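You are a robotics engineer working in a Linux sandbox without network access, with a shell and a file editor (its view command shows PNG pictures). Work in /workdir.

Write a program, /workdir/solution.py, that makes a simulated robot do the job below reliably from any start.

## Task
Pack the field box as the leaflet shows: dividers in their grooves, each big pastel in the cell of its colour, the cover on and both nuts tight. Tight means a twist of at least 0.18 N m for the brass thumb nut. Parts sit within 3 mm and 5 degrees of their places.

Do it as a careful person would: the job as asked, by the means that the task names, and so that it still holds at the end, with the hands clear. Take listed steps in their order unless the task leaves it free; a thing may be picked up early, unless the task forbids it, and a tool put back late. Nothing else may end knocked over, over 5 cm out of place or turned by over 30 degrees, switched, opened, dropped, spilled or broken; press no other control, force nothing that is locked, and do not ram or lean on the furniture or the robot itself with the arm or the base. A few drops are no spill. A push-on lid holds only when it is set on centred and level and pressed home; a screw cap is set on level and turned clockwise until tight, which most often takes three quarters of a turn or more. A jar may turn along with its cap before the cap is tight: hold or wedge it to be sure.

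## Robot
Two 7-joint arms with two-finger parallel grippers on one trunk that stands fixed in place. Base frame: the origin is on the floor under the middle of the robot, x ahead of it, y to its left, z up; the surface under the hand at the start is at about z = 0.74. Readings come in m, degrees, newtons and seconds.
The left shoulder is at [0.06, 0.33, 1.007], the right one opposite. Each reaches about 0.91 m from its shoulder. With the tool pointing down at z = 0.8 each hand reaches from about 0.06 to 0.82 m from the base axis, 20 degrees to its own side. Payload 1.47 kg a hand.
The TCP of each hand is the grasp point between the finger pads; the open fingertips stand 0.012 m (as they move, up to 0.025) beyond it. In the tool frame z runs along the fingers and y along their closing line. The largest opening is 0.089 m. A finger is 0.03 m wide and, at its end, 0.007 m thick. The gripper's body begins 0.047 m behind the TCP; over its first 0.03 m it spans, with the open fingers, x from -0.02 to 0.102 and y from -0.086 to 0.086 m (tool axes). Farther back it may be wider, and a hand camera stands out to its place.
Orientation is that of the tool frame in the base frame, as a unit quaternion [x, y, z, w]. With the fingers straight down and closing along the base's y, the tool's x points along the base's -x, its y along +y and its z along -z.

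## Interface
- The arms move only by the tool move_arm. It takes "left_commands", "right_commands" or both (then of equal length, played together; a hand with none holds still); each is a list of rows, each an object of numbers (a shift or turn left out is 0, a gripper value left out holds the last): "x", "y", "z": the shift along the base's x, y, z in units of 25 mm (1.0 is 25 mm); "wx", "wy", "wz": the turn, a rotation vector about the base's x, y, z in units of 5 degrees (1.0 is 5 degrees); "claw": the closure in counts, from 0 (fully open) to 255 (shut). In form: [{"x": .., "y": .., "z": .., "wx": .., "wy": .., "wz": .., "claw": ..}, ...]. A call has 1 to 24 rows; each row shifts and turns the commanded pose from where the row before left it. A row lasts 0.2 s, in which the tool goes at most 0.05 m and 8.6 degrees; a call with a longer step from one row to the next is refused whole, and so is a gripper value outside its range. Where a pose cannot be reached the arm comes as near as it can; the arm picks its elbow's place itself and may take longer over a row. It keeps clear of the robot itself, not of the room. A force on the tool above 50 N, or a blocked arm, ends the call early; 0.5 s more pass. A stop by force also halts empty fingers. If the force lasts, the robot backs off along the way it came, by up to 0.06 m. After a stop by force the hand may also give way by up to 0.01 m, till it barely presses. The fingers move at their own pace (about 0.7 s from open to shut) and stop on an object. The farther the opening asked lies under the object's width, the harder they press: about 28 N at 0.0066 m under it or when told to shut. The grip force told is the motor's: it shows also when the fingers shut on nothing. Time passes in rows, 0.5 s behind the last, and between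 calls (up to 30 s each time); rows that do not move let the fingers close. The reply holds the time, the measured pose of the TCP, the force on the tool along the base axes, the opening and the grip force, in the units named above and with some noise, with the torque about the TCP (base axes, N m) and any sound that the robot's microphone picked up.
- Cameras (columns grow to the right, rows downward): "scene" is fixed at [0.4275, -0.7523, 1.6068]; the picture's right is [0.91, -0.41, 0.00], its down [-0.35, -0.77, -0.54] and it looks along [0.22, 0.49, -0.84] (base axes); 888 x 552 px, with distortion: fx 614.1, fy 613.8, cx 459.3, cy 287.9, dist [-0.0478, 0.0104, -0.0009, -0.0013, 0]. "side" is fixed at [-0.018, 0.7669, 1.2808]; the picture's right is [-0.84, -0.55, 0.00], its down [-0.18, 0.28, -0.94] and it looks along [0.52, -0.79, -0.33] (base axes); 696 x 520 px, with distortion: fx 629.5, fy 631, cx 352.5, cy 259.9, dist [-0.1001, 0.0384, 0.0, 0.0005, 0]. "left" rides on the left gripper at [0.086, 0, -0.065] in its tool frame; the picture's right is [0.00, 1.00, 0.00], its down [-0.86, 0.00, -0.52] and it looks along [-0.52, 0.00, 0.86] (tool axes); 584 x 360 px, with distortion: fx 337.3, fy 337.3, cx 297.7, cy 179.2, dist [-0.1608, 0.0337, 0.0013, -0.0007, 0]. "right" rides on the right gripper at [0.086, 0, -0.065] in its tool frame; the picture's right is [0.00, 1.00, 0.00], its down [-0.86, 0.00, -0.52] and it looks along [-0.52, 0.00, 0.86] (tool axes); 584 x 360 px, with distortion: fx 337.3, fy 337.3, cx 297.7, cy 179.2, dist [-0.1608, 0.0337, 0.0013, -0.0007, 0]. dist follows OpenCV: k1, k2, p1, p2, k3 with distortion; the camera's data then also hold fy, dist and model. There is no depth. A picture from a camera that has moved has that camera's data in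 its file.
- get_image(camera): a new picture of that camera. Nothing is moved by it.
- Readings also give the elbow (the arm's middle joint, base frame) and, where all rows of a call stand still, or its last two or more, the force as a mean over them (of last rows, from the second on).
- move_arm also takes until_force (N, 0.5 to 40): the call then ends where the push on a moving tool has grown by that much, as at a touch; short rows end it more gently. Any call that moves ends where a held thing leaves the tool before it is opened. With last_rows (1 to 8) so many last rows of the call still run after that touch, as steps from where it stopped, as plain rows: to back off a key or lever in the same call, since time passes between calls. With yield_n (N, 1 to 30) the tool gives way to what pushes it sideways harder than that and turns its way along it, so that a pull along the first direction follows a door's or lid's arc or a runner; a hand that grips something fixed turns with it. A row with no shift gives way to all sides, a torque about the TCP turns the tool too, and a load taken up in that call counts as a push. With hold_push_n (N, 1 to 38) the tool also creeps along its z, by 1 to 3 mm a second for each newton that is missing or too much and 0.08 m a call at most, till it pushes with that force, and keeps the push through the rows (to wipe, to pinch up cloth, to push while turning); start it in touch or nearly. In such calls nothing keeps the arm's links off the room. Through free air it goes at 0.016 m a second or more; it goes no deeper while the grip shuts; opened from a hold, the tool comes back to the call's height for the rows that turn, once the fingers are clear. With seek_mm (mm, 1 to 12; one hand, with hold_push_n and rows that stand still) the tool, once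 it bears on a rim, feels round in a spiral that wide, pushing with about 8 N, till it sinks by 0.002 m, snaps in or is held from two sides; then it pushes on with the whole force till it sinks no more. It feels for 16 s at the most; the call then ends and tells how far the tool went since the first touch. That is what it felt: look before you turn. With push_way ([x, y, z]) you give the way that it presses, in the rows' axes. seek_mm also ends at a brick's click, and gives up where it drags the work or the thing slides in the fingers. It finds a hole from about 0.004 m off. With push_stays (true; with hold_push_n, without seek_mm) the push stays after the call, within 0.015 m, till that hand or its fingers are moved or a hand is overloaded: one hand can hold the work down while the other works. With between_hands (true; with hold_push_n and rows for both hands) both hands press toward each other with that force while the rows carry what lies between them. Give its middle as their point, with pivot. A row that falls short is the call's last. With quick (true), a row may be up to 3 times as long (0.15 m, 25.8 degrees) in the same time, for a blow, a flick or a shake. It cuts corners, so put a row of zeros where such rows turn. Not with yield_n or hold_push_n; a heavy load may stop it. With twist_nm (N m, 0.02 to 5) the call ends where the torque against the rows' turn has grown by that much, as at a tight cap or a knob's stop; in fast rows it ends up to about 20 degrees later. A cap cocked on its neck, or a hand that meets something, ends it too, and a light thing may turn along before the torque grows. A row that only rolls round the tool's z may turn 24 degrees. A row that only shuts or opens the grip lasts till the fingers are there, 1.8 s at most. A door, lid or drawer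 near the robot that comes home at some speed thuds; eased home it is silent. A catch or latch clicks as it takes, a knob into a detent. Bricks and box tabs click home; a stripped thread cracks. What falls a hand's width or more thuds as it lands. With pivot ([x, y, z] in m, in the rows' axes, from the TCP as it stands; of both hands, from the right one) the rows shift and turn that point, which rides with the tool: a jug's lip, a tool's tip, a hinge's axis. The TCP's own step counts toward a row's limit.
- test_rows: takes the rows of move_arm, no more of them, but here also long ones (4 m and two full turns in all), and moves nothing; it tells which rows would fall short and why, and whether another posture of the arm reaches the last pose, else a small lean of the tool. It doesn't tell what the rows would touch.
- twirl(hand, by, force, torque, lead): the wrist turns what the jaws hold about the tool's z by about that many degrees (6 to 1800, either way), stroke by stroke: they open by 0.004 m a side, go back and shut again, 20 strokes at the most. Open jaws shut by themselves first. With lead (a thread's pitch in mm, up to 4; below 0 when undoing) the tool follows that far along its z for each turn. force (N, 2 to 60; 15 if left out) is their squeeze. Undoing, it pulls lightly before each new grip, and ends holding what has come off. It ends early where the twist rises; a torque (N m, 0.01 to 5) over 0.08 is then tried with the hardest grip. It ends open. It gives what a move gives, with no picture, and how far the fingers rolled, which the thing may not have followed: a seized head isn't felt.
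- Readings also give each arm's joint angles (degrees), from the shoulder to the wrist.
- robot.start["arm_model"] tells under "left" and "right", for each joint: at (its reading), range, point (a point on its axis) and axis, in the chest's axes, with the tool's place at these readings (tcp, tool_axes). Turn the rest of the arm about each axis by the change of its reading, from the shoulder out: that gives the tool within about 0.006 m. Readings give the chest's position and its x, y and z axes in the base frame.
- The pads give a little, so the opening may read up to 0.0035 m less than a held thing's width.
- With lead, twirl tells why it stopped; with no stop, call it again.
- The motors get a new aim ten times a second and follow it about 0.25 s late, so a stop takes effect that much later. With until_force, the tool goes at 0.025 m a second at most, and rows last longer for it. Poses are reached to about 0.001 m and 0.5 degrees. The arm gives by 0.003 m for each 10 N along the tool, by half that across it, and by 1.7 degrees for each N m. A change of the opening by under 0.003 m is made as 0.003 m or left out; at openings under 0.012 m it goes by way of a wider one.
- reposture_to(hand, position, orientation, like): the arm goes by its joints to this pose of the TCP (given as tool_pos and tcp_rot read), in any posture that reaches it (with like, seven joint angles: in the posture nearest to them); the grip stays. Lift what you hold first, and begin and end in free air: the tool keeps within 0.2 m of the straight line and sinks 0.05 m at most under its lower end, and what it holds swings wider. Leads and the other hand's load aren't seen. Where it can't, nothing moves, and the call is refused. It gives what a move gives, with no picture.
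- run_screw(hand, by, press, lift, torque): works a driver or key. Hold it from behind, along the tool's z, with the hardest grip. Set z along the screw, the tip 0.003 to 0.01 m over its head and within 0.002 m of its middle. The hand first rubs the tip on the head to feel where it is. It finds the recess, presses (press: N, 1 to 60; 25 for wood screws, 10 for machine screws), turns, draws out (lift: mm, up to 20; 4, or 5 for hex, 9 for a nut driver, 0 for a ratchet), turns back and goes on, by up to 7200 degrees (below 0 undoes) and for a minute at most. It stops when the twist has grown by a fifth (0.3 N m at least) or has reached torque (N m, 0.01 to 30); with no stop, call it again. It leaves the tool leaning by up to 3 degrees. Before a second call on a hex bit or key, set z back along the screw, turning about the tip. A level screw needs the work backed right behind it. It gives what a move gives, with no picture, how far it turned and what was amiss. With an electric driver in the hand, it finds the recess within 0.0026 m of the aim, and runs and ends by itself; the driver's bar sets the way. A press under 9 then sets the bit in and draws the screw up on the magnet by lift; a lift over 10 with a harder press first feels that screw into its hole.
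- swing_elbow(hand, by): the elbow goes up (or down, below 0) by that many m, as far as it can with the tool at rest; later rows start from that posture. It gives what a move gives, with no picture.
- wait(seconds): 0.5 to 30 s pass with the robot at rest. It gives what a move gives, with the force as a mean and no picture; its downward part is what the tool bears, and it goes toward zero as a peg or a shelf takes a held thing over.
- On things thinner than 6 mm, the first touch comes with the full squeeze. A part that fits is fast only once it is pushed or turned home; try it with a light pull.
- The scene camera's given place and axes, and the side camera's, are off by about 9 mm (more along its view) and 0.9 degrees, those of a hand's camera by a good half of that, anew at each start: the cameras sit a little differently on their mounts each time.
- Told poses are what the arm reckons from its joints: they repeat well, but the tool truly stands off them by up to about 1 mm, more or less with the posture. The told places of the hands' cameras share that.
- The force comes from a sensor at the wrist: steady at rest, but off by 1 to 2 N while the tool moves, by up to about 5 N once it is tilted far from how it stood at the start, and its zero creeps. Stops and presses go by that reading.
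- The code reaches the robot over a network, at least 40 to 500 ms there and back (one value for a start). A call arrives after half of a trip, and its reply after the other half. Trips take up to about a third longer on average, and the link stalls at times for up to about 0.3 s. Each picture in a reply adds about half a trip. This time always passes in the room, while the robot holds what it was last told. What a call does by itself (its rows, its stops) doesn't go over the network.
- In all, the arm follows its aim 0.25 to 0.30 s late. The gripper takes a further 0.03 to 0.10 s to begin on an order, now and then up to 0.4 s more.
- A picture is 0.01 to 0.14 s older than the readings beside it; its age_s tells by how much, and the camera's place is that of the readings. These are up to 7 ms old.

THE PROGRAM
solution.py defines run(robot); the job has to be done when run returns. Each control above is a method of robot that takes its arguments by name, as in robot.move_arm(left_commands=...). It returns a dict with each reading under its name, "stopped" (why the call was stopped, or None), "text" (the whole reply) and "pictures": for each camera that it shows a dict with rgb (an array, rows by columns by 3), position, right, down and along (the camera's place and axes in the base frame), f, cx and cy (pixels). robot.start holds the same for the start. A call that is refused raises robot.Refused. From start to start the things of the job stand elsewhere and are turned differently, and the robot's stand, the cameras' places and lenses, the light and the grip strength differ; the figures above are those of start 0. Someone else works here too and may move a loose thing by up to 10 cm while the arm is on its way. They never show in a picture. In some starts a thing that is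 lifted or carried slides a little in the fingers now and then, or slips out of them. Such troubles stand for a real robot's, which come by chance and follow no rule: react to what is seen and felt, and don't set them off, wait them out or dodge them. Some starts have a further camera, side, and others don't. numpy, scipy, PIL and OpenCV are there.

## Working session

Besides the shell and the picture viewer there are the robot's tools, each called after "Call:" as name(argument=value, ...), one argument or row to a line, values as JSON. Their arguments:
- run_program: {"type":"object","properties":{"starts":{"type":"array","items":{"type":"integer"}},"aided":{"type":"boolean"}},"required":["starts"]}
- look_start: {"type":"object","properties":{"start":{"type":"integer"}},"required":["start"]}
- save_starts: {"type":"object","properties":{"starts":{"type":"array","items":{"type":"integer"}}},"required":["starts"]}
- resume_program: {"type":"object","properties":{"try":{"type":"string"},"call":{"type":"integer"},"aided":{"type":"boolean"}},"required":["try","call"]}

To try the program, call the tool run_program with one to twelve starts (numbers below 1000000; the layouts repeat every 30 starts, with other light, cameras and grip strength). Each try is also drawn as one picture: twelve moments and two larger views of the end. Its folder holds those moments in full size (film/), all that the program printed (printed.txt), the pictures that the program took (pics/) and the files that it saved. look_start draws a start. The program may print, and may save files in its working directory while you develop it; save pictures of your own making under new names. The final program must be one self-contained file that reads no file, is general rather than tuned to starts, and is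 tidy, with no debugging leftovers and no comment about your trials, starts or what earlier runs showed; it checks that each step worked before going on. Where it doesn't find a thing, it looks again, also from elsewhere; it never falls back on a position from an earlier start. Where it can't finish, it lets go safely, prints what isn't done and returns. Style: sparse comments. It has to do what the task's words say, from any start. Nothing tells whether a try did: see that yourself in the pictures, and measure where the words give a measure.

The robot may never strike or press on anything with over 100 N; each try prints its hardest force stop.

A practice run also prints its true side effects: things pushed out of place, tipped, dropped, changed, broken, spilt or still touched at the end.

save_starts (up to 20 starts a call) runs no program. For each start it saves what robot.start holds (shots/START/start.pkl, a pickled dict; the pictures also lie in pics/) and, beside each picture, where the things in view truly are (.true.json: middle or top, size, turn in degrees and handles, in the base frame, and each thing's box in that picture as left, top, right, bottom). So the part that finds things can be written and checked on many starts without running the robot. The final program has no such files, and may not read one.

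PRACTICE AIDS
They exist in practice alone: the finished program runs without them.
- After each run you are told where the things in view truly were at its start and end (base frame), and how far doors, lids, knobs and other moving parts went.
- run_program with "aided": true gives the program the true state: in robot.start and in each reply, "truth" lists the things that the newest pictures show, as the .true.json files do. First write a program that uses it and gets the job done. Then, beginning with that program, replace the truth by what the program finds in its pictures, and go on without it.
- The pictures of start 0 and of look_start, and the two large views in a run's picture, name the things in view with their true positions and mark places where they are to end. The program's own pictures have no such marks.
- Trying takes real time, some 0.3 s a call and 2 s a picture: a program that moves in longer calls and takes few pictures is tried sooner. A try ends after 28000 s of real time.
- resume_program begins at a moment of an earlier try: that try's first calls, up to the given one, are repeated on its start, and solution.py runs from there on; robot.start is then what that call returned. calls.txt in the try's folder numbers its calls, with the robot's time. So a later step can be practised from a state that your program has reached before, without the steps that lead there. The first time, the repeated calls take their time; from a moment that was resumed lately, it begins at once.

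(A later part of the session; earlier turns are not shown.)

View /workdir/tmp/a.png

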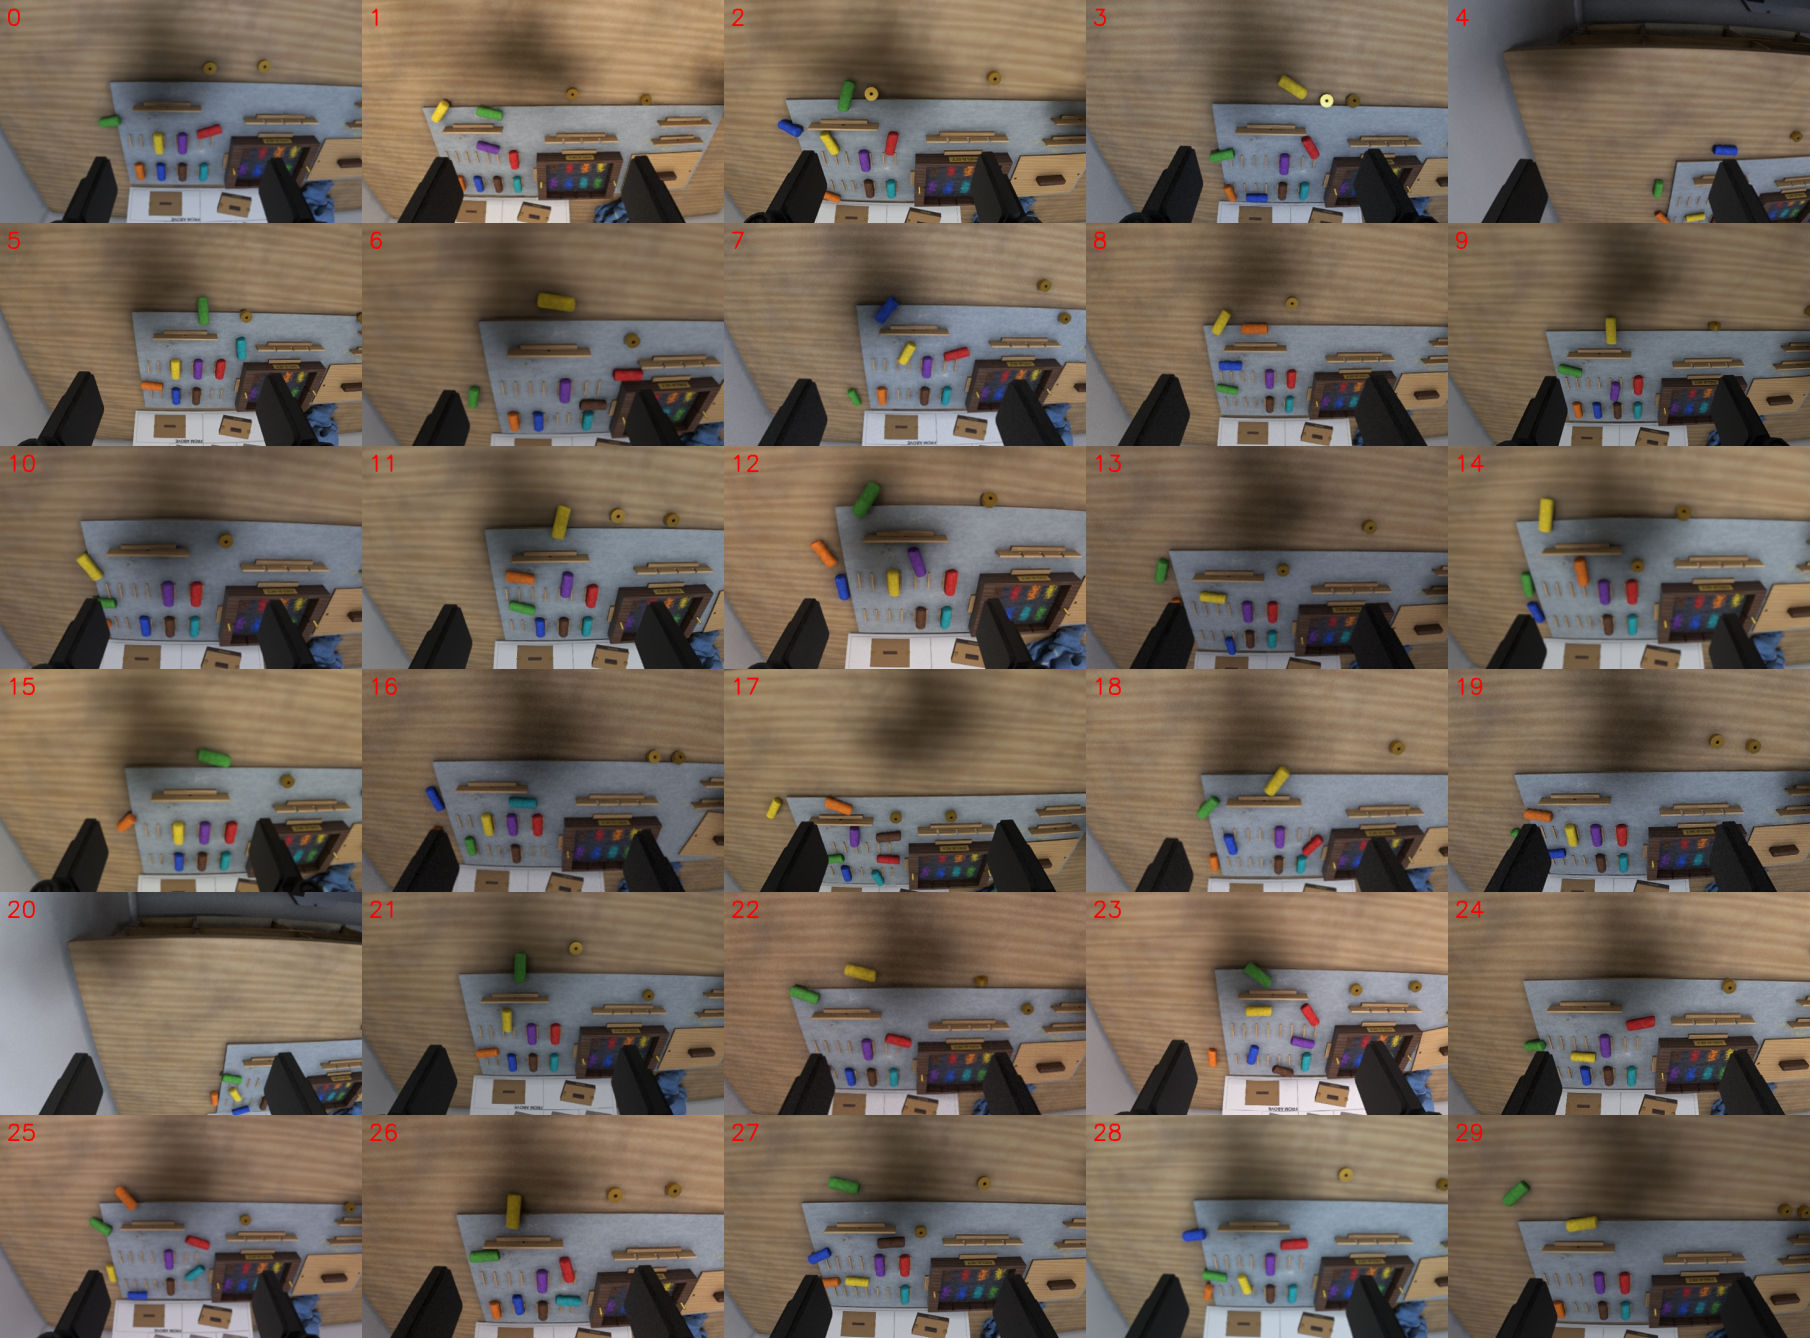

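```bash
mkdir -p /workdir/src; cd /workdir; cat > src/a_geo.py <<'E'
"""Packs the field box: dividers, pastels, cover and nuts, with the right hand and its camera."""
import cv2
import numpy as np
from scipy import ndimage
from scipy.spatial.transform import Rotation

MM = 0.001
X, Y, Z = np.eye(3)


class Trouble(Exception):
    """A step did not work."""


# ---------------------------------------------------------------- frames

def frame(place=(0, 0, 0), turn=np.eye(3)):
    T = np.eye(4)
    T[:3, :3], T[:3, 3] = turn, place
    return T


def spin(axis, degrees):
    return Rotation.from_rotvec(np.radians(degrees) * np.asarray(axis, float)).as_matrix()


def twist(v):
    return frame(v[:3], Rotation.from_rotvec(v[3:]).as_matrix())


def untwist(T):
    return np.r_[T[:3, 3], Rotation.from_matrix(T[:3, :3]).as_rotvec()]


def inverse(T):
    return frame(-T[:3, 3] @ T[:3, :3], T[:3, :3].T)


def apply(T, points):
    return np.asarray(points) @ T[:3, :3].T + T[:3, 3]


def shifted(T, by):
    return frame(T[:3, 3] + by, T[:3, :3])


def unit(v):
    return v / np.maximum(np.linalg.norm(v, axis=-1, keepdims=True), 1e-12)


def heading(v):
    return np.degrees(np.arctan2(v[1], v[0]))


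def angle(a, b):
    return np.degrees(np.arctan2(np.linalg.norm(np.cross(a, b)), np.dot(a, b)))


def bend(a, b):
    """The shortest turn that takes direction a to direction b."""
    return spin(unit(np.cross(a, b)), angle(a, b))


def attitude(yaw, lean=0.0, roll=0.0):
    """Fingers down, camera on the side `yaw`; `lean` swings the fingertips towards that side."""
    return spin(Z, yaw) @ spin(Y, -lean) @ spin(X, roll) @ np.diag([1.0, -1.0, -1.0])
E
cat > src/b_arm.py <<'E'


# ---------------------------------------------------------------- the arm

SHOULDER = np.array([0.06, -0.33, 1.007])
WIDTHS = np.array([0, 5.6, 11.6, 22.8, 32.8, 46.7, 68, 88.7]) * MM
COUNTS = [255, 240, 220, 190, 160, 120, 60, 0]
TIPS = np.array([24.4, 25.2, 25.5, 25.2, 24.9, 23.4, 19.3, 12.4]) * MM
OPEN = WIDTHS[-1]


def tip(width):
    """How far the fingertips stand beyond the TCP."""
    return np.interp(width, WIDTHS, TIPS)


def lean_and_yaw(T):
    """Splits an attitude so that blending two of them keeps the last joint in its range."""
    lean = bend(-Z, T[:3, 2])
    side = heading(T[:3, 3] - SHOULDER)
    yaw = (heading(lean.T @ T[:3, 0]) - side + 180) % 360 - 180 + side
    return np.r_[Rotation.from_matrix(lean).as_rotvec(degrees=True), yaw]


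def reachable(T, spare=12 * MM):
    wrist = T[:3, 3] - 0.247 * T[:3, 2] - SHOULDER
    along = wrist @ T[:3, 2]
    across = np.linalg.norm(wrist - along * T[:3, 2]) - 0.076
    yaw = lean_and_yaw(T)[3] - heading(T[:3, 3] - SHOULDER)
    return 0.17 < np.hypot(along, across) < 0.647 - spare and abs(yaw) < 150


class Arm:
    def __init__(self, robot):
        self.robot = robot
        self.note(robot.start)

    def note(self, reply):
        self.reply = reply
        self.T = frame(reply["right_tool_pos"], Rotation.from_quat(reply["right_tcp_rot"]).as_matrix())
        self.width = reply["right_gripper_width"]
        return reply.get("stopped")

    def run(self, rows, **options):
        for i in range(0, len(rows), 24):
            stopped = self.note(self.robot.move_arm(right_commands=rows[i:i + 24], **options))
            if stopped:
                return stopped

    def move(self, T, width=None, step=30 * MM, **options):
        """Goes straight from the measured pose to T; returns why it was stopped, if it was."""
        shift = T[:3, 3] - self.T[:3, 3]
        a, b = lean_and_yaw(self.T), lean_and_yaw(T)
        n = int(np.ceil(max(np.linalg.norm(shift) / step, np.linalg.norm(b - a) / 8, 1)))
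        turns = [spin(v[:3], 1) @ attitude(v[3]) for v in np.linspace(a, b, n + 1)]
        rows = []
        for before, after in zip(turns, turns[1:]):
            turn = Rotation.from_matrix(after @ before.T).as_rotvec(degrees=True)
            rows.append(dict(zip(("x", "y", "z", "wx", "wy", "wz"), map(float, np.r_[shift / n / 0.025, turn / 5]))))
        if width is not None:
            rows[0]["claw"] = float(np.interp(width, WIDTHS, COUNTS))
        return self.run(rows, **options)

    def grip(self, width):
        self.run([{"claw": float(np.interp(width, WIDTHS, COUNTS))}])

    def unfold(self):
        """Parks the left hand and brings the right arm into its elbow-up posture."""
        away = (np.array([0.35, 0.4, 1.0]) - self.reply["left_tool_pos"]) / 0.025 / 12
        self.robot.move_arm(left_commands=[dict(zip("xyz", map(float, away)))] * 12)
        self.note(self.robot.reposture_to(hand="right", position=[0.55, -0.25, 0.98], orientation=[1, 0, 0, 0],
                                          like=[9, 10, 0, 100, 0, 60, 9]))
E
cat > tmp/collect.py <<'E'


import pickle
MOUNT = frame((0.08625, 0, -0.06381), np.array([[0, -.85592, -.51711], [1, 0, 0], [0, -.51711, .85592]]))
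def aim(target, distance, yaw, lean):
    target=np.array(target)
    for extra in range(0, 45, 4):
        out = unit((target - SHOULDER) * [1, 1, 0])
        R = spin(np.cross(out, Z), extra) @ attitude(yaw, lean)
        T = frame(target - R @ (MOUNT[:3, 3] + distance * MOUNT[:3, 2]), R)
        if reachable(T):
            return T
    return T
def run(robot):
    a=Arm(robot);tr=robot.start['truth'];tr=tr['things'] if isinstance(tr,dict) else tr
    a.unfold();S=[]
    def shot(tag,T,w=None):
        st=a.move(T,w)
        r=robot.get_image(camera='right')
        S.append(dict(tag=tag,pic=r['pictures']['right'],truth=r.get('truth'),read={k:v for k,v in a.reply.items() if k not in('pictures','truth')}))
        e=untwist(inverse(T)@a.T)
        if st or np.abs(e[:3]).max()>.003:print(tag,st,np.round(e*1e3))
    for y in (-.5,-.22,.05):shot('survey',aim([.6,y,.74],.38,0,31))
    ld=[t for t in tr if t['name']=='long divider'][0]['centre'];B=np.array([ld[0]+.133,ld[1],.785])
    for d,yaw,lean in ((.21,0,31),(.21,0,50),(.2,80,15),(.2,140,10),(.2,0,5),(.2,-90,15),(.2,-130,15)):shot('box',aim(B,d,yaw,lean))
    seen=[]
    for t in sorted(tr,key=lambda t:-t['centre'][1]):
        c=np.array(t['centre']);n=t['name']
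        if (n,t['centre']) in seen:continue
        seen.append((n,t['centre']))
        if 'divider' in n:
            if n=='long divider' or c[1]<-.3:shot(n,aim(c,.17,0,20),OPEN)
            shot(n+' pre',frame(c+[0,0,.085],attitude(-90)),.02) if reachable(frame(c+[0,0,.085],attitude(-90))) else 0
        if 'cover' in n:shot(n,aim(c,.22,0,31),OPEN)
        if 'nut' in n or 'pastel' in n and (t['tilt'] or abs(t['yaw'])>2 or 'brown' in n):
            shot(n,aim(c,.16,0,31),OPEN);shot(n+' pre',aim(c,.17,60,5),.04)
    pickle.dump(dict(shots=S,truth=tr),open('shots.pkl','wb'))
E
cat src/a_geo.py src/b_arm.py tmp/collect.py > solution.py; python -c "
import solution as s,numpy as np
from scipy.spatial.transform import Rotation as R
print(R.from_matrix(s.attitude(0)).as_quat(), s.attitude(0,20)[:,2], s.attitude(0,20)[:,0], s.lean_and_yaw(s.frame([.7,-.2,.8],s.attitude(-90,20))))
print(s.aim([.73,-.2,.785],.2,80,15))"
```

```text
[1. 0. 0. 0.] [ 0.34202014  0.         -0.93969262] [0.93969262 0.         0.34202014] [-2.0000000e+01 -4.4408921e-15  0.0000000e+00 -9.0000000e+01]
[[ 0.16773126  0.98480775  0.04494346  0.72805452]
 [ 0.95125124 -0.17364818  0.254887   -0.21103335]
 [ 0.25881905  0.         -0.96592583  0.89315976]
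 [ 0.          0.          0.          1.        ]]
```

Call:
run_program(
  starts=[2,3,9,12,14,16,17,22,23,25,28,6],
  aided=true,
)

```text
start 2: the program ran to its end; ended at 104 s after 68 calls; force stops 0; side effects: none; picture: runs/010_start2/film.png
truly, at the start (base frame, m): long divider middle [0.598, -0.2, 0.763], turned -90.0 degrees; short divider middle [0.613, 0.06, 0.763], turned -90.0 degrees; short divider middle [0.555, 0.06, 0.763], turned -90.0 degrees; short divider middle [0.568, -0.46, 0.763], turned -90.0 degrees; big yellow pastel middle [0.616, -0.499, 0.761], turned -163.0 degrees; big orange pastel middle [0.807, -0.541, 0.762], turned -119.0 degrees; big red pastel middle [0.615, -0.363, 0.761], turned -12.0 degrees; big brown pastel middle [0.768, -0.427, 0.761], turned 0.0 degrees; big green pastel middle [0.502, -0.444, 0.758], turned -18.0 degrees; big teal pastel middle [0.768, -0.37, 0.761], turned 0.0 degrees; big blue pastel middle [0.578, -0.585, 0.76], turned 83.0 degrees; big purple pastel middle [0.668, -0.427, 0.761], turned 0.0 degrees; field box cover middle [0.741, 0.055, 0.767], turned -90.0 degrees; brass thumb nut middle [0.466, -0.165, 0.747], turned 50.0 degrees; brass thumb nut middle [0.501, -0.396, 0.75], turned -18.0 degrees; packing board middle [0.673, -0.2, 0.749], turned -90.0 degrees
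truly, at the end (base frame, m): long divider middle [0.598, -0.2, 0.763], turned -90.0 degrees; short divider middle [0.613, 0.06, 0.763], turned -90.0 degrees; short divider middle [0.555, 0.06, 0.763], turned -90.0 degrees; short divider middle [0.568, -0.46, 0.763], turned -90.0 degrees; big yellow pastel middle [0.616, -0.499, 0.761], turned -163.0 degrees; big orange pastel middle [0.807, -0.541, 0.762], turned -119.0 degrees; big red pastel middle [0.615, -0.363, 0.761], turned -12.0 degrees; big brown pastel middle [0.768, -0.427, 0.761], turned 0.0 degrees; big green pastel middle [0.502, -0.444, 0.758], turned -18.0 degrees; big teal pastel middle [0.768, -0.37, 0.761], turned 0.0 degrees; big blue pastel middle [0.578, -0.585, 0.76], turned 83.0 degrees; big purple pastel middle [0.668, -0.427, 0.761], turned 0.0 degrees; field box cover middle [0.741, 0.055, 0.767], turned -90.0 degrees; brass thumb nut middle [0.466, -0.165, 0.747], turned 50.0 degrees; brass thumb nut middle [0.501, -0.396, 0.75], turned -18.0 degrees; packing board middle [0.673, -0.2, 0.749], turned -90.0 degrees

start 3: the program ran to its end; ended at 122 s after 68 calls; force stops 0; side effects: none; picture: runs/010_start3/film.png
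truly, at the start (base frame, m): long divider middle [0.598, -0.2, 0.763], turned -90.0 degrees; short divider middle [0.613, 0.06, 0.763], turned -90.0 degrees; short divider middle [0.555, 0.06, 0.763], turned -90.0 degrees; short divider middle [0.568, -0.46, 0.763], turned -90.0 degrees; big yellow pastel middle [0.474, -0.42, 0.75], turned -123.0 degrees; big orange pastel middle [0.783, -0.567, 0.762], turned 13.0 degrees; big red pastel middle [0.615, -0.371, 0.761], turned -151.0 degrees; big brown pastel middle [0.768, -0.427, 0.761], turned 0.0 degrees; big green pastel middle [0.643, -0.571, 0.761], turned -72.0 degrees; big teal pastel middle [0.768, -0.37, 0.761], turned 0.0 degrees; big blue pastel middle [0.799, -0.495, 0.761], turned -87.0 degrees; big purple pastel middle [0.668, -0.427, 0.761], turned 0.0 degrees; field box cover middle [0.741, 0.055, 0.767], turned -90.0 degrees; brass thumb nut middle [0.502, -0.296, 0.751], turned 26.0 degrees; brass thumb nut middle [0.502, -0.352, 0.75], turned -60.0 degrees; packing board middle [0.673, -0.2, 0.749], turned -90.0 degrees
truly, at the end (base frame, m): long divider middle [0.598, -0.2, 0.763], turned -90.0 degrees; short divider middle [0.613, 0.06, 0.763], turned -90.0 degrees; short divider middle [0.555, 0.06, 0.763], turned -90.0 degrees; short divider middle [0.568, -0.46, 0.763], turned -90.0 degrees; big yellow pastel middle [0.474, -0.42, 0.75], turned -123.0 degrees; big orange pastel middle [0.783, -0.567, 0.762], turned 13.0 degrees; big red pastel middle [0.615, -0.371, 0.761], turned -151.0 degrees; big brown pastel middle [0.768, -0.427, 0.761], turned 0.0 degrees; big green pastel middle [0.643, -0.571, 0.761], turned -72.0 degrees; big teal pastel middle [0.768, -0.37, 0.761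], turned 0.0 degrees; big blue pastel middle [0.799, -0.495, 0.761], turned -87.0 degrees; big purple pastel middle [0.668, -0.427, 0.761], turned 0.0 degrees; field box cover middle [0.741, 0.055, 0.767], turned -90.0 degrees; brass thumb nut middle [0.502, -0.296, 0.751], turned 26.0 degrees; brass thumb nut middle [0.502, -0.352, 0.75], turned -60.0 degrees; field box leaflet middle [0.941, -0.4, 0.873], turned -90.0 degrees

start 9: the program ran to its end; ended at 93 s after 60 calls; force stops 0; side effects: none; picture: runs/010_start9/film.png
truly, at the start (base frame, m): long divider middle [0.598, -0.2, 0.763], turned -90.0 degrees; short divider middle [0.613, 0.06, 0.763], turned -90.0 degrees; short divider middle [0.555, 0.06, 0.763], turned -90.0 degrees; short divider middle [0.568, -0.46, 0.763], turned -90.0 degrees; big yellow pastel middle [0.507, -0.43, 0.76], turned 1.0 degrees; big orange pastel middle [0.768, -0.541, 0.761], turned 0.0 degrees; big red pastel middle [0.668, -0.37, 0.761], turned 0.0 degrees; big brown pastel middle [0.768, -0.427, 0.761], turned 0.0 degrees; big green pastel middle [0.619, -0.537, 0.761], turned 73.0 degrees; big teal pastel middle [0.768, -0.37, 0.761], turned 0.0 degrees; big blue pastel middle [0.768, -0.484, 0.761], turned 0.0 degrees; big purple pastel middle [0.69, -0.43, 0.762], turned 172.0 degrees; field box cover middle [0.741, 0.055, 0.767], turned -90.0 degrees; brass thumb nut middle [0.501, -0.201, 0.752], turned -88.0 degrees; brass thumb nut middle [0.459, 0.039, 0.747], turned 115.0 degrees
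truly, at the end (base frame, m): long divider middle [0.598, -0.2, 0.763], turned -90.0 degrees; short divider middle [0.613, 0.06, 0.763], turned -90.0 degrees; short divider middle [0.555, 0.06, 0.763], turned -90.0 degrees; short divider middle [0.568, -0.46, 0.763], turned -90.0 degrees; big yellow pastel middle [0.507, -0.43, 0.76], turned 1.0 degrees; big orange pastel middle [0.768, -0.541, 0.761], turned 0.0 degrees; big red pastel middle [0.668, -0.37, 0.761], turned 0.0 degrees; big brown pastel middle [0.768, -0.427, 0.761], turned 0.0 degrees; big green pastel middle [0.619, -0.537, 0.761], turned 73.0 degrees; big teal pastel middle [0.768, -0.37, 0.761], turned 0.0 degrees; big blue pastel middle [0.768, -0.484, 0.761], turned 0.0 degrees; big purple pastel middle [0.69, -0.43, 0.762], turned 172.0 degrees; field box cover middle [0.741, 0.055, 0.767], turned -90.0 degrees; brass thumb nut middle [0.501, -0.201, 0.752], turned -88.0 degrees; brass thumb nut middle [0.459, 0.039, 0.747], turned 115.0 degrees; field box leaflet middle [0.947, -0.424, 0.873], turned -89.0 degrees

start 12: the program ran to its end; ended at 120 s after 64 calls; force stops 0; side effects: none; picture: runs/010_start12/film.png
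truly, at the start (base frame, m): long divider middle [0.548, -0.2, 0.763], turned -90.0 degrees; short divider middle [0.563, 0.06, 0.763], turned -90.0 degrees; short divider middle [0.505, 0.06, 0.763], turned -90.0 degrees; short divider middle [0.518, -0.46, 0.763], turned -90.0 degrees; big yellow pastel middle [0.618, -0.484, 0.761], turned 0.0 degrees; big orange pastel middle [0.556, -0.616, 0.75], turned -152.0 degrees; big red pastel middle [0.618, -0.37, 0.761], turned 0.0 degrees; big brown pastel middle [0.718, -0.427, 0.761], turned 0.0 degrees; big green pastel middle [0.451, -0.522, 0.758], turned 145.0 degrees; big teal pastel middle [0.718, -0.37, 0.761], turned 0.0 degrees; big blue pastel middle [0.639, -0.595, 0.75], turned -180.0 degrees; big purple pastel middle [0.569, -0.438, 0.761], turned -163.0 degrees; field box cover middle [0.691, 0.055, 0.767], turned -90.0 degrees; brass thumb nut middle [0.453, -0.317, 0.751], turned 78.0 degrees; brass thumb nut middle [0.496, -0.081, 0.758], turned 154.0 degrees; packing board middle [0.623, -0.2, 0.749], turned -90.0 degrees
truly, at the end (base frame, m): long divider middle [0.548, -0.2, 0.763], turned -90.0 degrees; short divider middle [0.563, 0.06, 0.763], turned -90.0 degrees; short divider middle [0.505, 0.06, 0.763], turned -90.0 degrees; short divider middle [0.518, -0.46, 0.763], turned -90.0 degrees; big yellow pastel middle [0.618, -0.484, 0.761], turned 0.0 degrees; big orange pastel middle [0.556, -0.616, 0.75], turned -152.0 degrees; big red pastel middle [0.618, -0.37, 0.761], turned 0.0 degrees; big brown pastel middle [0.718, -0.427, 0.761], turned 0.0 degrees; big green pastel middle [0.451, -0.522, 0.758], turned 145.0 degrees; big teal pastel middle [0.718, -0.37, 0.761], turned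 0.0 degrees; big blue pastel middle [0.639, -0.595, 0.75], turned -180.0 degrees; big purple pastel middle [0.569, -0.438, 0.761], turned -163.0 degrees; field box cover middle [0.691, 0.055, 0.767], turned -90.0 degrees; brass thumb nut middle [0.453, -0.317, 0.751], turned 78.0 degrees; brass thumb nut middle [0.496, -0.081, 0.758], turned 154.0 degrees; field box leaflet middle [0.891, -0.4, 0.873], turned -90.0 degrees
brass thumb nut None [  17.  -16.   18.  -23. -174.  207.]
big brown pastel pre None [  -9.  -19.   10. -208.  155.  525.]
short divider pre None [  -1.    7.    2.   88.   20. -395.]
big blue pastel pre None [  -7.  -14.    7. -175.  108.  415.]

start 14: the program ran to its end; ended at 98 s after 64 calls; force stops 0; side effects: none; picture: runs/010_start14/film.png
truly, at the start (base frame, m): long divider middle [0.598, -0.2, 0.763], turned -90.0 degrees; short divider middle [0.613, 0.06, 0.763], turned -90.0 degrees; short divider middle [0.555, 0.06, 0.763], turned -90.0 degrees; short divider middle [0.568, -0.46, 0.763], turned -90.0 degrees; big yellow pastel middle [0.501, -0.515, 0.758], turned -10.0 degrees; big orange pastel middle [0.616, -0.467, 0.761], turned -178.0 degrees; big red pastel middle [0.668, -0.37, 0.761], turned 0.0 degrees; big brown pastel middle [0.768, -0.427, 0.761], turned 0.0 degrees; big green pastel middle [0.656, -0.595, 0.75], turned -8.0 degrees; big teal pastel middle [0.768, -0.37, 0.761], turned 0.0 degrees; big blue pastel middle [0.741, -0.6, 0.75], turned 10.0 degrees; big purple pastel middle [0.668, -0.427, 0.761], turned 0.0 degrees; field box cover middle [0.741, 0.055, 0.767], turned -90.0 degrees; brass thumb nut middle [0.603, -0.358, 0.758], turned 171.0 degrees; brass thumb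 nut middle [0.504, -0.28, 0.752], turned -36.0 degrees; packing board middle [0.673, -0.2, 0.749], turned -90.0 degrees
truly, at the end (base frame, m): long divider middle [0.598, -0.2, 0.763], turned -90.0 degrees; short divider middle [0.613, 0.06, 0.763], turned -90.0 degrees; short divider middle [0.555, 0.06, 0.763], turned -90.0 degrees; short divider middle [0.568, -0.46, 0.763], turned -90.0 degrees; big yellow pastel middle [0.501, -0.515, 0.758], turned -10.0 degrees; big orange pastel middle [0.616, -0.467, 0.761], turned -178.0 degrees; big red pastel middle [0.668, -0.37, 0.761], turned 0.0 degrees; big brown pastel middle [0.768, -0.427, 0.761], turned 0.0 degrees; big green pastel middle [0.656, -0.595, 0.75], turned -8.0 degrees; big teal pastel middle [0.768, -0.37, 0.761], turned 0.0 degrees; big blue pastel middle [0.741, -0.6, 0.75], turned 10.0 degrees; big purple pastel middle [0.668, -0.427, 0.761], turned 0.0 degrees; field box cover middle [0.741, 0.055, 0.767], turned -90.0 degrees; brass thumb nut middle [0.603, -0.358, 0.758], turned 171.0 degrees; brass thumb nut middle [0.504, -0.28, 0.752], turned -36.0 degrees; field box leaflet middle [0.941, -0.4, 0.873], turned -90.0 degrees

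start 16: the program ran to its end; ended at 92 s after 64 calls; force stops 0; side effects: none; picture: runs/010_start16/film.png
truly, at the start (base frame, m): long divider middle [0.598, -0.2, 0.763], turned -90.0 degrees; short divider middle [0.613, 0.06, 0.763], turned -90.0 degrees; short divider middle [0.555, 0.06, 0.763], turned -90.0 degrees; short divider middle [0.568, -0.46, 0.763], turned -90.0 degrees; big yellow pastel middle [0.668, -0.484, 0.761], turned 0.0 degrees; big orange pastel middle [0.722, -0.623, 0.75], turned 179.0 degrees; big red pastel middle [0.668, -0.37, 0.761], turned 0.0 degrees; big brown pastel middle [0.768, -0.427, 0.761], turned 0.0 degrees; big green pastel middle [0.743, -0.54, 0.761], turned 178.0 degrees; big teal pastel middle [0.605, -0.399, 0.761], turned -94.0 degrees; big blue pastel middle [0.605, -0.599, 0.751], turned 12.0 degrees; big purple pastel middle [0.668, -0.427, 0.761], turned 0.0 degrees; field box cover middle [0.735, 0.143, 0.767], turned -99.0 degrees; brass thumb nut middle [0.503, -0.084, 0.751], turned -31.0 degrees; brass thumb nut middle [0.502, -0.14, 0.75], turned -179.0 degrees; packing board middle [0.673, -0.2, 0.749], turned -90.0 degrees
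truly, at the end (base frame, m): long divider middle [0.598, -0.2, 0.763], turned -90.0 degrees; short divider middle [0.613, 0.06, 0.763], turned -90.0 degrees; short divider middle [0.555, 0.06, 0.763], turned -90.0 degrees; short divider middle [0.568, -0.46, 0.763], turned -90.0 degrees; big yellow pastel middle [0.668, -0.484, 0.761], turned 0.0 degrees; big orange pastel middle [0.722, -0.623, 0.75], turned 179.0 degrees; big red pastel middle [0.668, -0.37, 0.761], turned 0.0 degrees; big brown pastel middle [0.768, -0.427, 0.761], turned 0.0 degrees; big green pastel middle [0.743, -0.54, 0.761], turned 178.0 degrees; big teal pastel middle [0.605, -0.399, 0.761], turned -94.0 degrees; big blue pastel middle [0.605, -0.599, 0.751], turned 12.0 degrees; big purple pastel middle [0.668, -0.427, 0.761], turned 0.0 degrees; field box cover middle [0.735, 0.143, 0.767], turned -99.0 degrees; brass thumb nut middle [0.503, -0.084, 0.751], turned -31.0 degrees; brass thumb nut middle [0.502, -0.14, 0.75], turned -179.0 degrees; field box leaflet middle [0.941, -0.4, 0.873], turned -90.0 degrees

start 17: the program ran to its end; ended at 121 s after 72 calls; force stops 0; side effects: none; picture: runs/010_start17/film.png
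truly, at the start (base frame, m): long divider middle [0.548, -0.3, 0.763], turned -90.0 degrees; short divider middle [0.563, -0.04, 0.763], turned -90.0 degrees; short divider middle [0.505, -0.04, 0.763], turned -90.0 degrees; short divider middle [0.518, -0.56, 0.763], turned -90.0 degrees; big yellow pastel middle [0.493, -0.719, 0.751], turned 141.0 degrees; big orange pastel middle [0.479, -0.558, 0.761], turned -114.0 degrees; big red pastel middle [0.653, -0.463, 0.761], turned -95.0 degrees; big brown pastel middle [0.57, -0.456, 0.761], turned -82.0 degrees; big green pastel middle [0.654, -0.608, 0.761], turned 101.0 degrees; big teal pastel middle [0.736, -0.497, 0.761], turned -166.0 degrees; big blue pastel middle [0.717, -0.584, 0.761], turned 0.0 degrees; big purple pastel middle [0.569, -0.537, 0.761], turned 172.0 degrees; field box cover middle [0.691, -0.045, 0.767], turned -90.0 degrees; brass thumb nut middle [0.508, -0.317, 0.758], turned 171.0 degrees; brass thumb nut middle [0.51, -0.437, 0.758], turned -33.0 degrees
truly, at the end (base frame, m): long divider middle [0.548, -0.3, 0.763], turned -90.0 degrees; short divider middle [0.563, -0.04, 0.763], turned -90.0 degrees; short divider middle [0.505, -0.04, 0.763], turned -90.0 degrees; short divider middle [0.518, -0.56, 0.763], turned -90.0 degrees; big yellow pastel middle [0.493, -0.719, 0.751], turned 141.0 degrees; big orange pastel middle [0.479, -0.558, 0.761], turned -114.0 degrees; big red pastel middle [0.653, -0.463, 0.761], turned -95.0 degrees; big brown pastel middle [0.57, -0.456, 0.761], turned -82.0 degrees; big green pastel middle [0.654, -0.608, 0.761], turned 102.0 degrees; big teal pastel middle [0.736, -0.497, 0.761], turned -166.0 degrees; big blue pastel middle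 [0.717, -0.584, 0.761], turned 0.0 degrees; big purple pastel middle [0.569, -0.537, 0.761], turned 172.0 degrees; field box cover middle [0.691, -0.045, 0.767], turned -90.0 degrees; brass thumb nut middle [0.508, -0.317, 0.758], turned 171.0 degrees; brass thumb nut middle [0.529, -0.461, 0.758], turned -36.0 degrees

start 22: the program ran to its end; ended at 92 s after 64 calls; force stops 0; side effects: none; picture: runs/010_start22/film.png
truly, at the start (base frame, m): long divider middle [0.598, -0.2, 0.763], turned -90.0 degrees; short divider middle [0.613, 0.06, 0.763], turned -90.0 degrees; short divider middle [0.555, 0.06, 0.763], turned -90.0 degrees; short divider middle [0.568, -0.46, 0.763], turned -90.0 degrees; big yellow pastel middle [0.48, -0.422, 0.75], turned -106.0 degrees; big orange pastel middle [0.737, -0.562, 0.762], turned -99.0 degrees; big red pastel middle [0.639, -0.354, 0.761], turned -108.0 degrees; big brown pastel middle [0.768, -0.427, 0.761], turned 0.0 degrees; big green pastel middle [0.521, -0.54, 0.761], turned -112.0 degrees; big teal pastel middle [0.768, -0.37, 0.761], turned 0.0 degrees; big blue pastel middle [0.768, -0.484, 0.761], turned 0.0 degrees; big purple pastel middle [0.668, -0.427, 0.761], turned 0.0 degrees; field box cover middle [0.741, 0.055, 0.767], turned -90.0 degrees; brass thumb nut middle [0.497, -0.188, 0.752], turned -80.0 degrees; brass thumb nut middle [0.557, -0.075, 0.758], turned -28.0 degrees; packing board middle [0.673, -0.2, 0.749], turned -90.0 degrees
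truly, at the end (base frame, m): long divider middle [0.598, -0.2, 0.763], turned -90.0 degrees; short divider middle [0.613, 0.06, 0.763], turned -90.0 degrees; short divider middle [0.555, 0.06, 0.763], turned -90.0 degrees; short divider middle [0.568, -0.46, 0.763], turned -90.0 degrees; big yellow pastel middle [0.48, -0.422, 0.75], turned -106.0 degrees; big orange pastel middle [0.737, -0.562, 0.762], turned -99.0 degrees; big red pastel middle [0.639, -0.354, 0.761], turned -108.0 degrees; big brown pastel middle [0.768, -0.427, 0.761], turned 0.0 degrees; big green pastel middle [0.521, -0.54, 0.761], turned -112.0 degrees; big teal pastel middle [0.768, -0.37, 0.761], turned 0.0 degrees; big blue pastel middle [0.768, -0.484, 0.761], turned 0.0 degrees; big purple pastel middle [0.668, -0.427, 0.761], turned 0.0 degrees; field box cover middle [0.741, 0.055, 0.767], turned -90.0 degrees; brass thumb nut middle [0.497, -0.188, 0.752], turned -80.0 degrees; brass thumb nut middle [0.557, -0.075, 0.758], turned -28.0 degrees; field box leaflet middle [0.941, -0.4, 0.873], turned -90.0 degrees

start 23: the program ran to its end; ended at 127 s after 72 calls; force stops 0; side effects: none; picture: runs/010_start23/film.png
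truly, at the start (base frame, m): long divider middle [0.548, -0.25, 0.763], turned -90.0 degrees; short divider middle [0.563, 0.01, 0.763], turned -90.0 degrees; short divider middle [0.505, 0.01, 0.763], turned -90.0 degrees; short divider middle [0.518, -0.51, 0.763], turned -90.0 degrees; big yellow pastel middle [0.557, -0.541, 0.761], turned 92.0 degrees; big orange pastel middle [0.715, -0.669, 0.75], turned 173.0 degrees; big red pastel middle [0.567, -0.426, 0.761], turned 33.0 degrees; big brown pastel middle [0.754, -0.479, 0.762], turned 67.0 degrees; big green pastel middle [0.471, -0.54, 0.761], turned 50.0 degrees; big teal pastel middle [0.718, -0.42, 0.761], turned 0.0 degrees; big blue pastel middle [0.691, -0.559, 0.761], turned -14.0 degrees; big purple pastel middle [0.65, -0.435, 0.761], turned 75.0 degrees; field box cover middle [0.68, 0.011, 0.767], turned 102.0 degrees; brass thumb nut middle [0.501, -0.333, 0.758], turned -1.0 degrees; brass thumb nut middle [0.49, -0.192, 0.758], turned 180.0 degrees
truly, at the end (base frame, m): long divider middle [0.548, -0.25, 0.763], turned -90.0 degrees; short divider middle [0.563, 0.01, 0.763], turned -90.0 degrees; short divider middle [0.505, 0.01, 0.763], turned -90.0 degrees; short divider middle [0.518, -0.51, 0.763], turned -90.0 degrees; big yellow pastel middle [0.557, -0.541, 0.761], turned 92.0 degrees; big orange pastel middle [0.715, -0.669, 0.75], turned 173.0 degrees; big red pastel middle [0.567, -0.426, 0.761], turned 33.0 degrees; big brown pastel middle [0.754, -0.479, 0.762], turned 67.0 degrees; big green pastel middle [0.471, -0.54, 0.761], turned 50.0 degrees; big teal pastel middle [0.718, -0.42, 0.761], turned 0.0 degrees; big blue pastel middle [0.691, -0.559, 0.761],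 turned -14.0 degrees; big purple pastel middle [0.65, -0.435, 0.761], turned 75.0 degrees; field box cover middle [0.68, 0.011, 0.767], turned 102.0 degrees; brass thumb nut middle [0.501, -0.333, 0.758], turned -1.0 degrees; brass thumb nut middle [0.49, -0.192, 0.758], turned 180.0 degrees; field box leaflet middle [0.895, -0.436, 0.873], turned -91.0 degrees

start 25: the program ran to its end; ended at 103 s after 72 calls; force stops 0; side effects: none; picture: runs/010_start25/film.png
truly, at the start (base frame, m): long divider middle [0.548, -0.25, 0.763], turned -90.0 degrees; short divider middle [0.563, 0.01, 0.763], turned -90.0 degrees; short divider middle [0.505, 0.01, 0.763], turned -90.0 degrees; short divider middle [0.518, -0.51, 0.763], turned -90.0 degrees; big yellow pastel middle [0.678, -0.641, 0.75], turned 0.0 degrees; big orange pastel middle [0.449, -0.564, 0.757], turned -138.0 degrees; big red pastel middle [0.564, -0.405, 0.761], turned -111.0 degrees; big brown pastel middle [0.718, -0.477, 0.761], turned 0.0 degrees; big green pastel middle [0.519, -0.635, 0.76], turned -112.0 degrees; big teal pastel middle [0.665, -0.41, 0.761], turned -45.0 degrees; big blue pastel middle [0.757, -0.575, 0.761], turned -88.0 degrees; big purple pastel middle [0.618, -0.477, 0.761], turned 0.0 degrees; field box cover middle [0.691, 0.005, 0.767], turned -90.0 degrees; brass thumb nut middle [0.501, -0.299, 0.758], turned 92.0 degrees; brass thumb nut middle [0.467, -0.038, 0.758], turned 53.0 degrees
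truly, at the end (base frame, m): long divider middle [0.548, -0.25, 0.763], turned -90.0 degrees; short divider middle [0.563, 0.01, 0.763], turned -90.0 degrees; short divider middle [0.505, 0.01, 0.763], turned -90.0 degrees; short divider middle [0.518, -0.51, 0.763], turned -90.0 degrees; big yellow pastel middle [0.678, -0.641, 0.75], turned 0.0 degrees; big orange pastel middle [0.449, -0.564, 0.757], turned -138.0 degrees; big red pastel middle [0.564, -0.405, 0.761], turned -111.0 degrees; big brown pastel middle [0.718, -0.477, 0.761], turned 0.0 degrees; big green pastel middle [0.519, -0.635, 0.76], turned -112.0 degrees; big teal pastel middle [0.665, -0.41, 0.761], turned -45.0 degrees; big blue pastel middle [0.757, -0.575, 0.761], turned -88.0 degrees; big purple pastel middle [0.618, -0.477, 0.761], turned 0.0 degrees; field box cover middle [0.691, 0.005, 0.767], turned -90.0 degrees; brass thumb nut middle [0.501, -0.299, 0.758], turned 92.0 degrees; brass thumb nut middle [0.467, -0.038, 0.758], turned 53.0 degrees; field box leaflet middle [0.895, -0.444, 0.873], turned -89.0 degrees

start 28: the program ran to its end; ended at 108 s after 68 calls; force stops 0; side effects: none; picture: runs/010_start28/film.png
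truly, at the start (base frame, m): long divider middle [0.598, -0.2, 0.763], turned -90.0 degrees; short divider middle [0.613, 0.06, 0.763], turned -90.0 degrees; short divider middle [0.555, 0.06, 0.763], turned -90.0 degrees; short divider middle [0.568, -0.46, 0.763], turned -90.0 degrees; big yellow pastel middle [0.733, -0.489, 0.762], turned -167.0 degrees; big orange pastel middle [0.773, -0.59, 0.756], turned 161.0 degrees; big red pastel middle [0.61, -0.376, 0.761], turned -85.0 degrees; big brown pastel middle [0.768, -0.427, 0.761], turned 0.0 degrees; big green pastel middle [0.707, -0.561, 0.761], turned 80.0 degrees; big teal pastel middle [0.768, -0.37, 0.761], turned 0.0 degrees; big blue pastel middle [0.591, -0.589, 0.758], turned -71.0 degrees; big purple pastel middle [0.668, -0.427, 0.761], turned 0.0 degrees; field box cover middle [0.732, 0.065, 0.767], turned -85.0 degrees; brass thumb nut middle [0.459, -0.288, 0.747], turned 75.0 degrees; brass thumb nut middle [0.469, -0.067, 0.747], turned 122.0 degrees; packing board middle [0.673, -0.2, 0.749], turned -90.0 degrees
truly, at the end (base frame, m): long divider middle [0.598, -0.2, 0.763], turned -90.0 degrees; short divider middle [0.613, 0.06, 0.763], turned -90.0 degrees; short divider middle [0.555, 0.06, 0.763], turned -90.0 degrees; short divider middle [0.568, -0.46, 0.763], turned -90.0 degrees; big yellow pastel middle [0.733, -0.489, 0.762], turned -167.0 degrees; big orange pastel middle [0.773, -0.59, 0.756], turned 161.0 degrees; big red pastel middle [0.61, -0.376, 0.761], turned -85.0 degrees; big brown pastel middle [0.768, -0.427, 0.761], turned 0.0 degrees; big green pastel middle [0.707, -0.561, 0.761], turned 80.0 degrees; big teal pastel middle [0.768, -0.37, 0.761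], turned 0.0 degrees; big blue pastel middle [0.591, -0.589, 0.758], turned -71.0 degrees; big purple pastel middle [0.668, -0.427, 0.761], turned 0.0 degrees; field box cover middle [0.732, 0.065, 0.767], turned -85.0 degrees; brass thumb nut middle [0.459, -0.288, 0.747], turned 75.0 degrees; brass thumb nut middle [0.469, -0.067, 0.747], turned 122.0 degrees; field box leaflet middle [0.941, -0.4, 0.873], turned -90.0 degrees

start 6: the program ran to its end; ended at 103 s after 60 calls; force stops 0; side effects: none; picture: runs/010_start6/film.png
truly, at the start (base frame, m): long divider middle [0.598, -0.2, 0.763], turned -90.0 degrees; short divider middle [0.613, 0.06, 0.763], turned -90.0 degrees; short divider middle [0.555, 0.06, 0.763], turned -90.0 degrees; short divider middle [0.568, -0.46, 0.763], turned -90.0 degrees; big yellow pastel middle [0.48, -0.448, 0.75], turned -99.0 degrees; big orange pastel middle [0.768, -0.541, 0.761], turned 0.0 degrees; big red pastel middle [0.627, -0.305, 0.761], turned 89.0 degrees; big brown pastel middle [0.712, -0.364, 0.761], turned 88.0 degrees; big green pastel middle [0.7, -0.625, 0.75], turned -17.0 degrees; big teal pastel middle [0.768, -0.37, 0.761], turned 0.0 degrees; big blue pastel middle [0.768, -0.484, 0.761], turned 0.0 degrees; big purple pastel middle [0.668, -0.427, 0.761], turned 0.0 degrees; field box cover middle [0.741, 0.055, 0.767], turned -90.0 degrees; brass thumb nut middle [0.459, -0.061, 0.747], turned 16.0 degrees; brass thumb nut middle [0.547, -0.313, 0.758], turned 82.0 degrees; packing board middle [0.673, -0.2, 0.749], turned -90.0 degrees
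truly, at the end (base frame, m): long divider middle [0.598, -0.2, 0.763], turned -90.0 degrees; short divider middle [0.613, 0.06, 0.763], turned -90.0 degrees; short divider middle [0.555, 0.06, 0.763], turned -90.0 degrees; short divider middle [0.568, -0.46, 0.763], turned -90.0 degrees; big yellow pastel middle [0.48, -0.448, 0.75], turned -99.0 degrees; big orange pastel middle [0.768, -0.541, 0.761], turned 0.0 degrees; big red pastel middle [0.627, -0.305, 0.761], turned 89.0 degrees; big brown pastel middle [0.712, -0.364, 0.761], turned 88.0 degrees; big green pastel middle [0.7, -0.625, 0.75], turned -17.0 degrees; big teal pastel middle [0.768, -0.37, 0.761], turned 0.0 degrees; big blue pastel middle [0.768, -0.484, 0.761], turned 0.0 degrees; big purple pastel middle [0.668, -0.427, 0.761], turned 0.0 degrees; field box cover middle [0.741, 0.055, 0.767], turned -90.0 degrees; brass thumb nut middle [0.459, -0.061, 0.747], turned 16.0 degrees; brass thumb nut middle [0.547, -0.313, 0.758], turned 82.0 degrees; field box leaflet middle [0.941, -0.4, 0.873], turned -90.0 degrees
```

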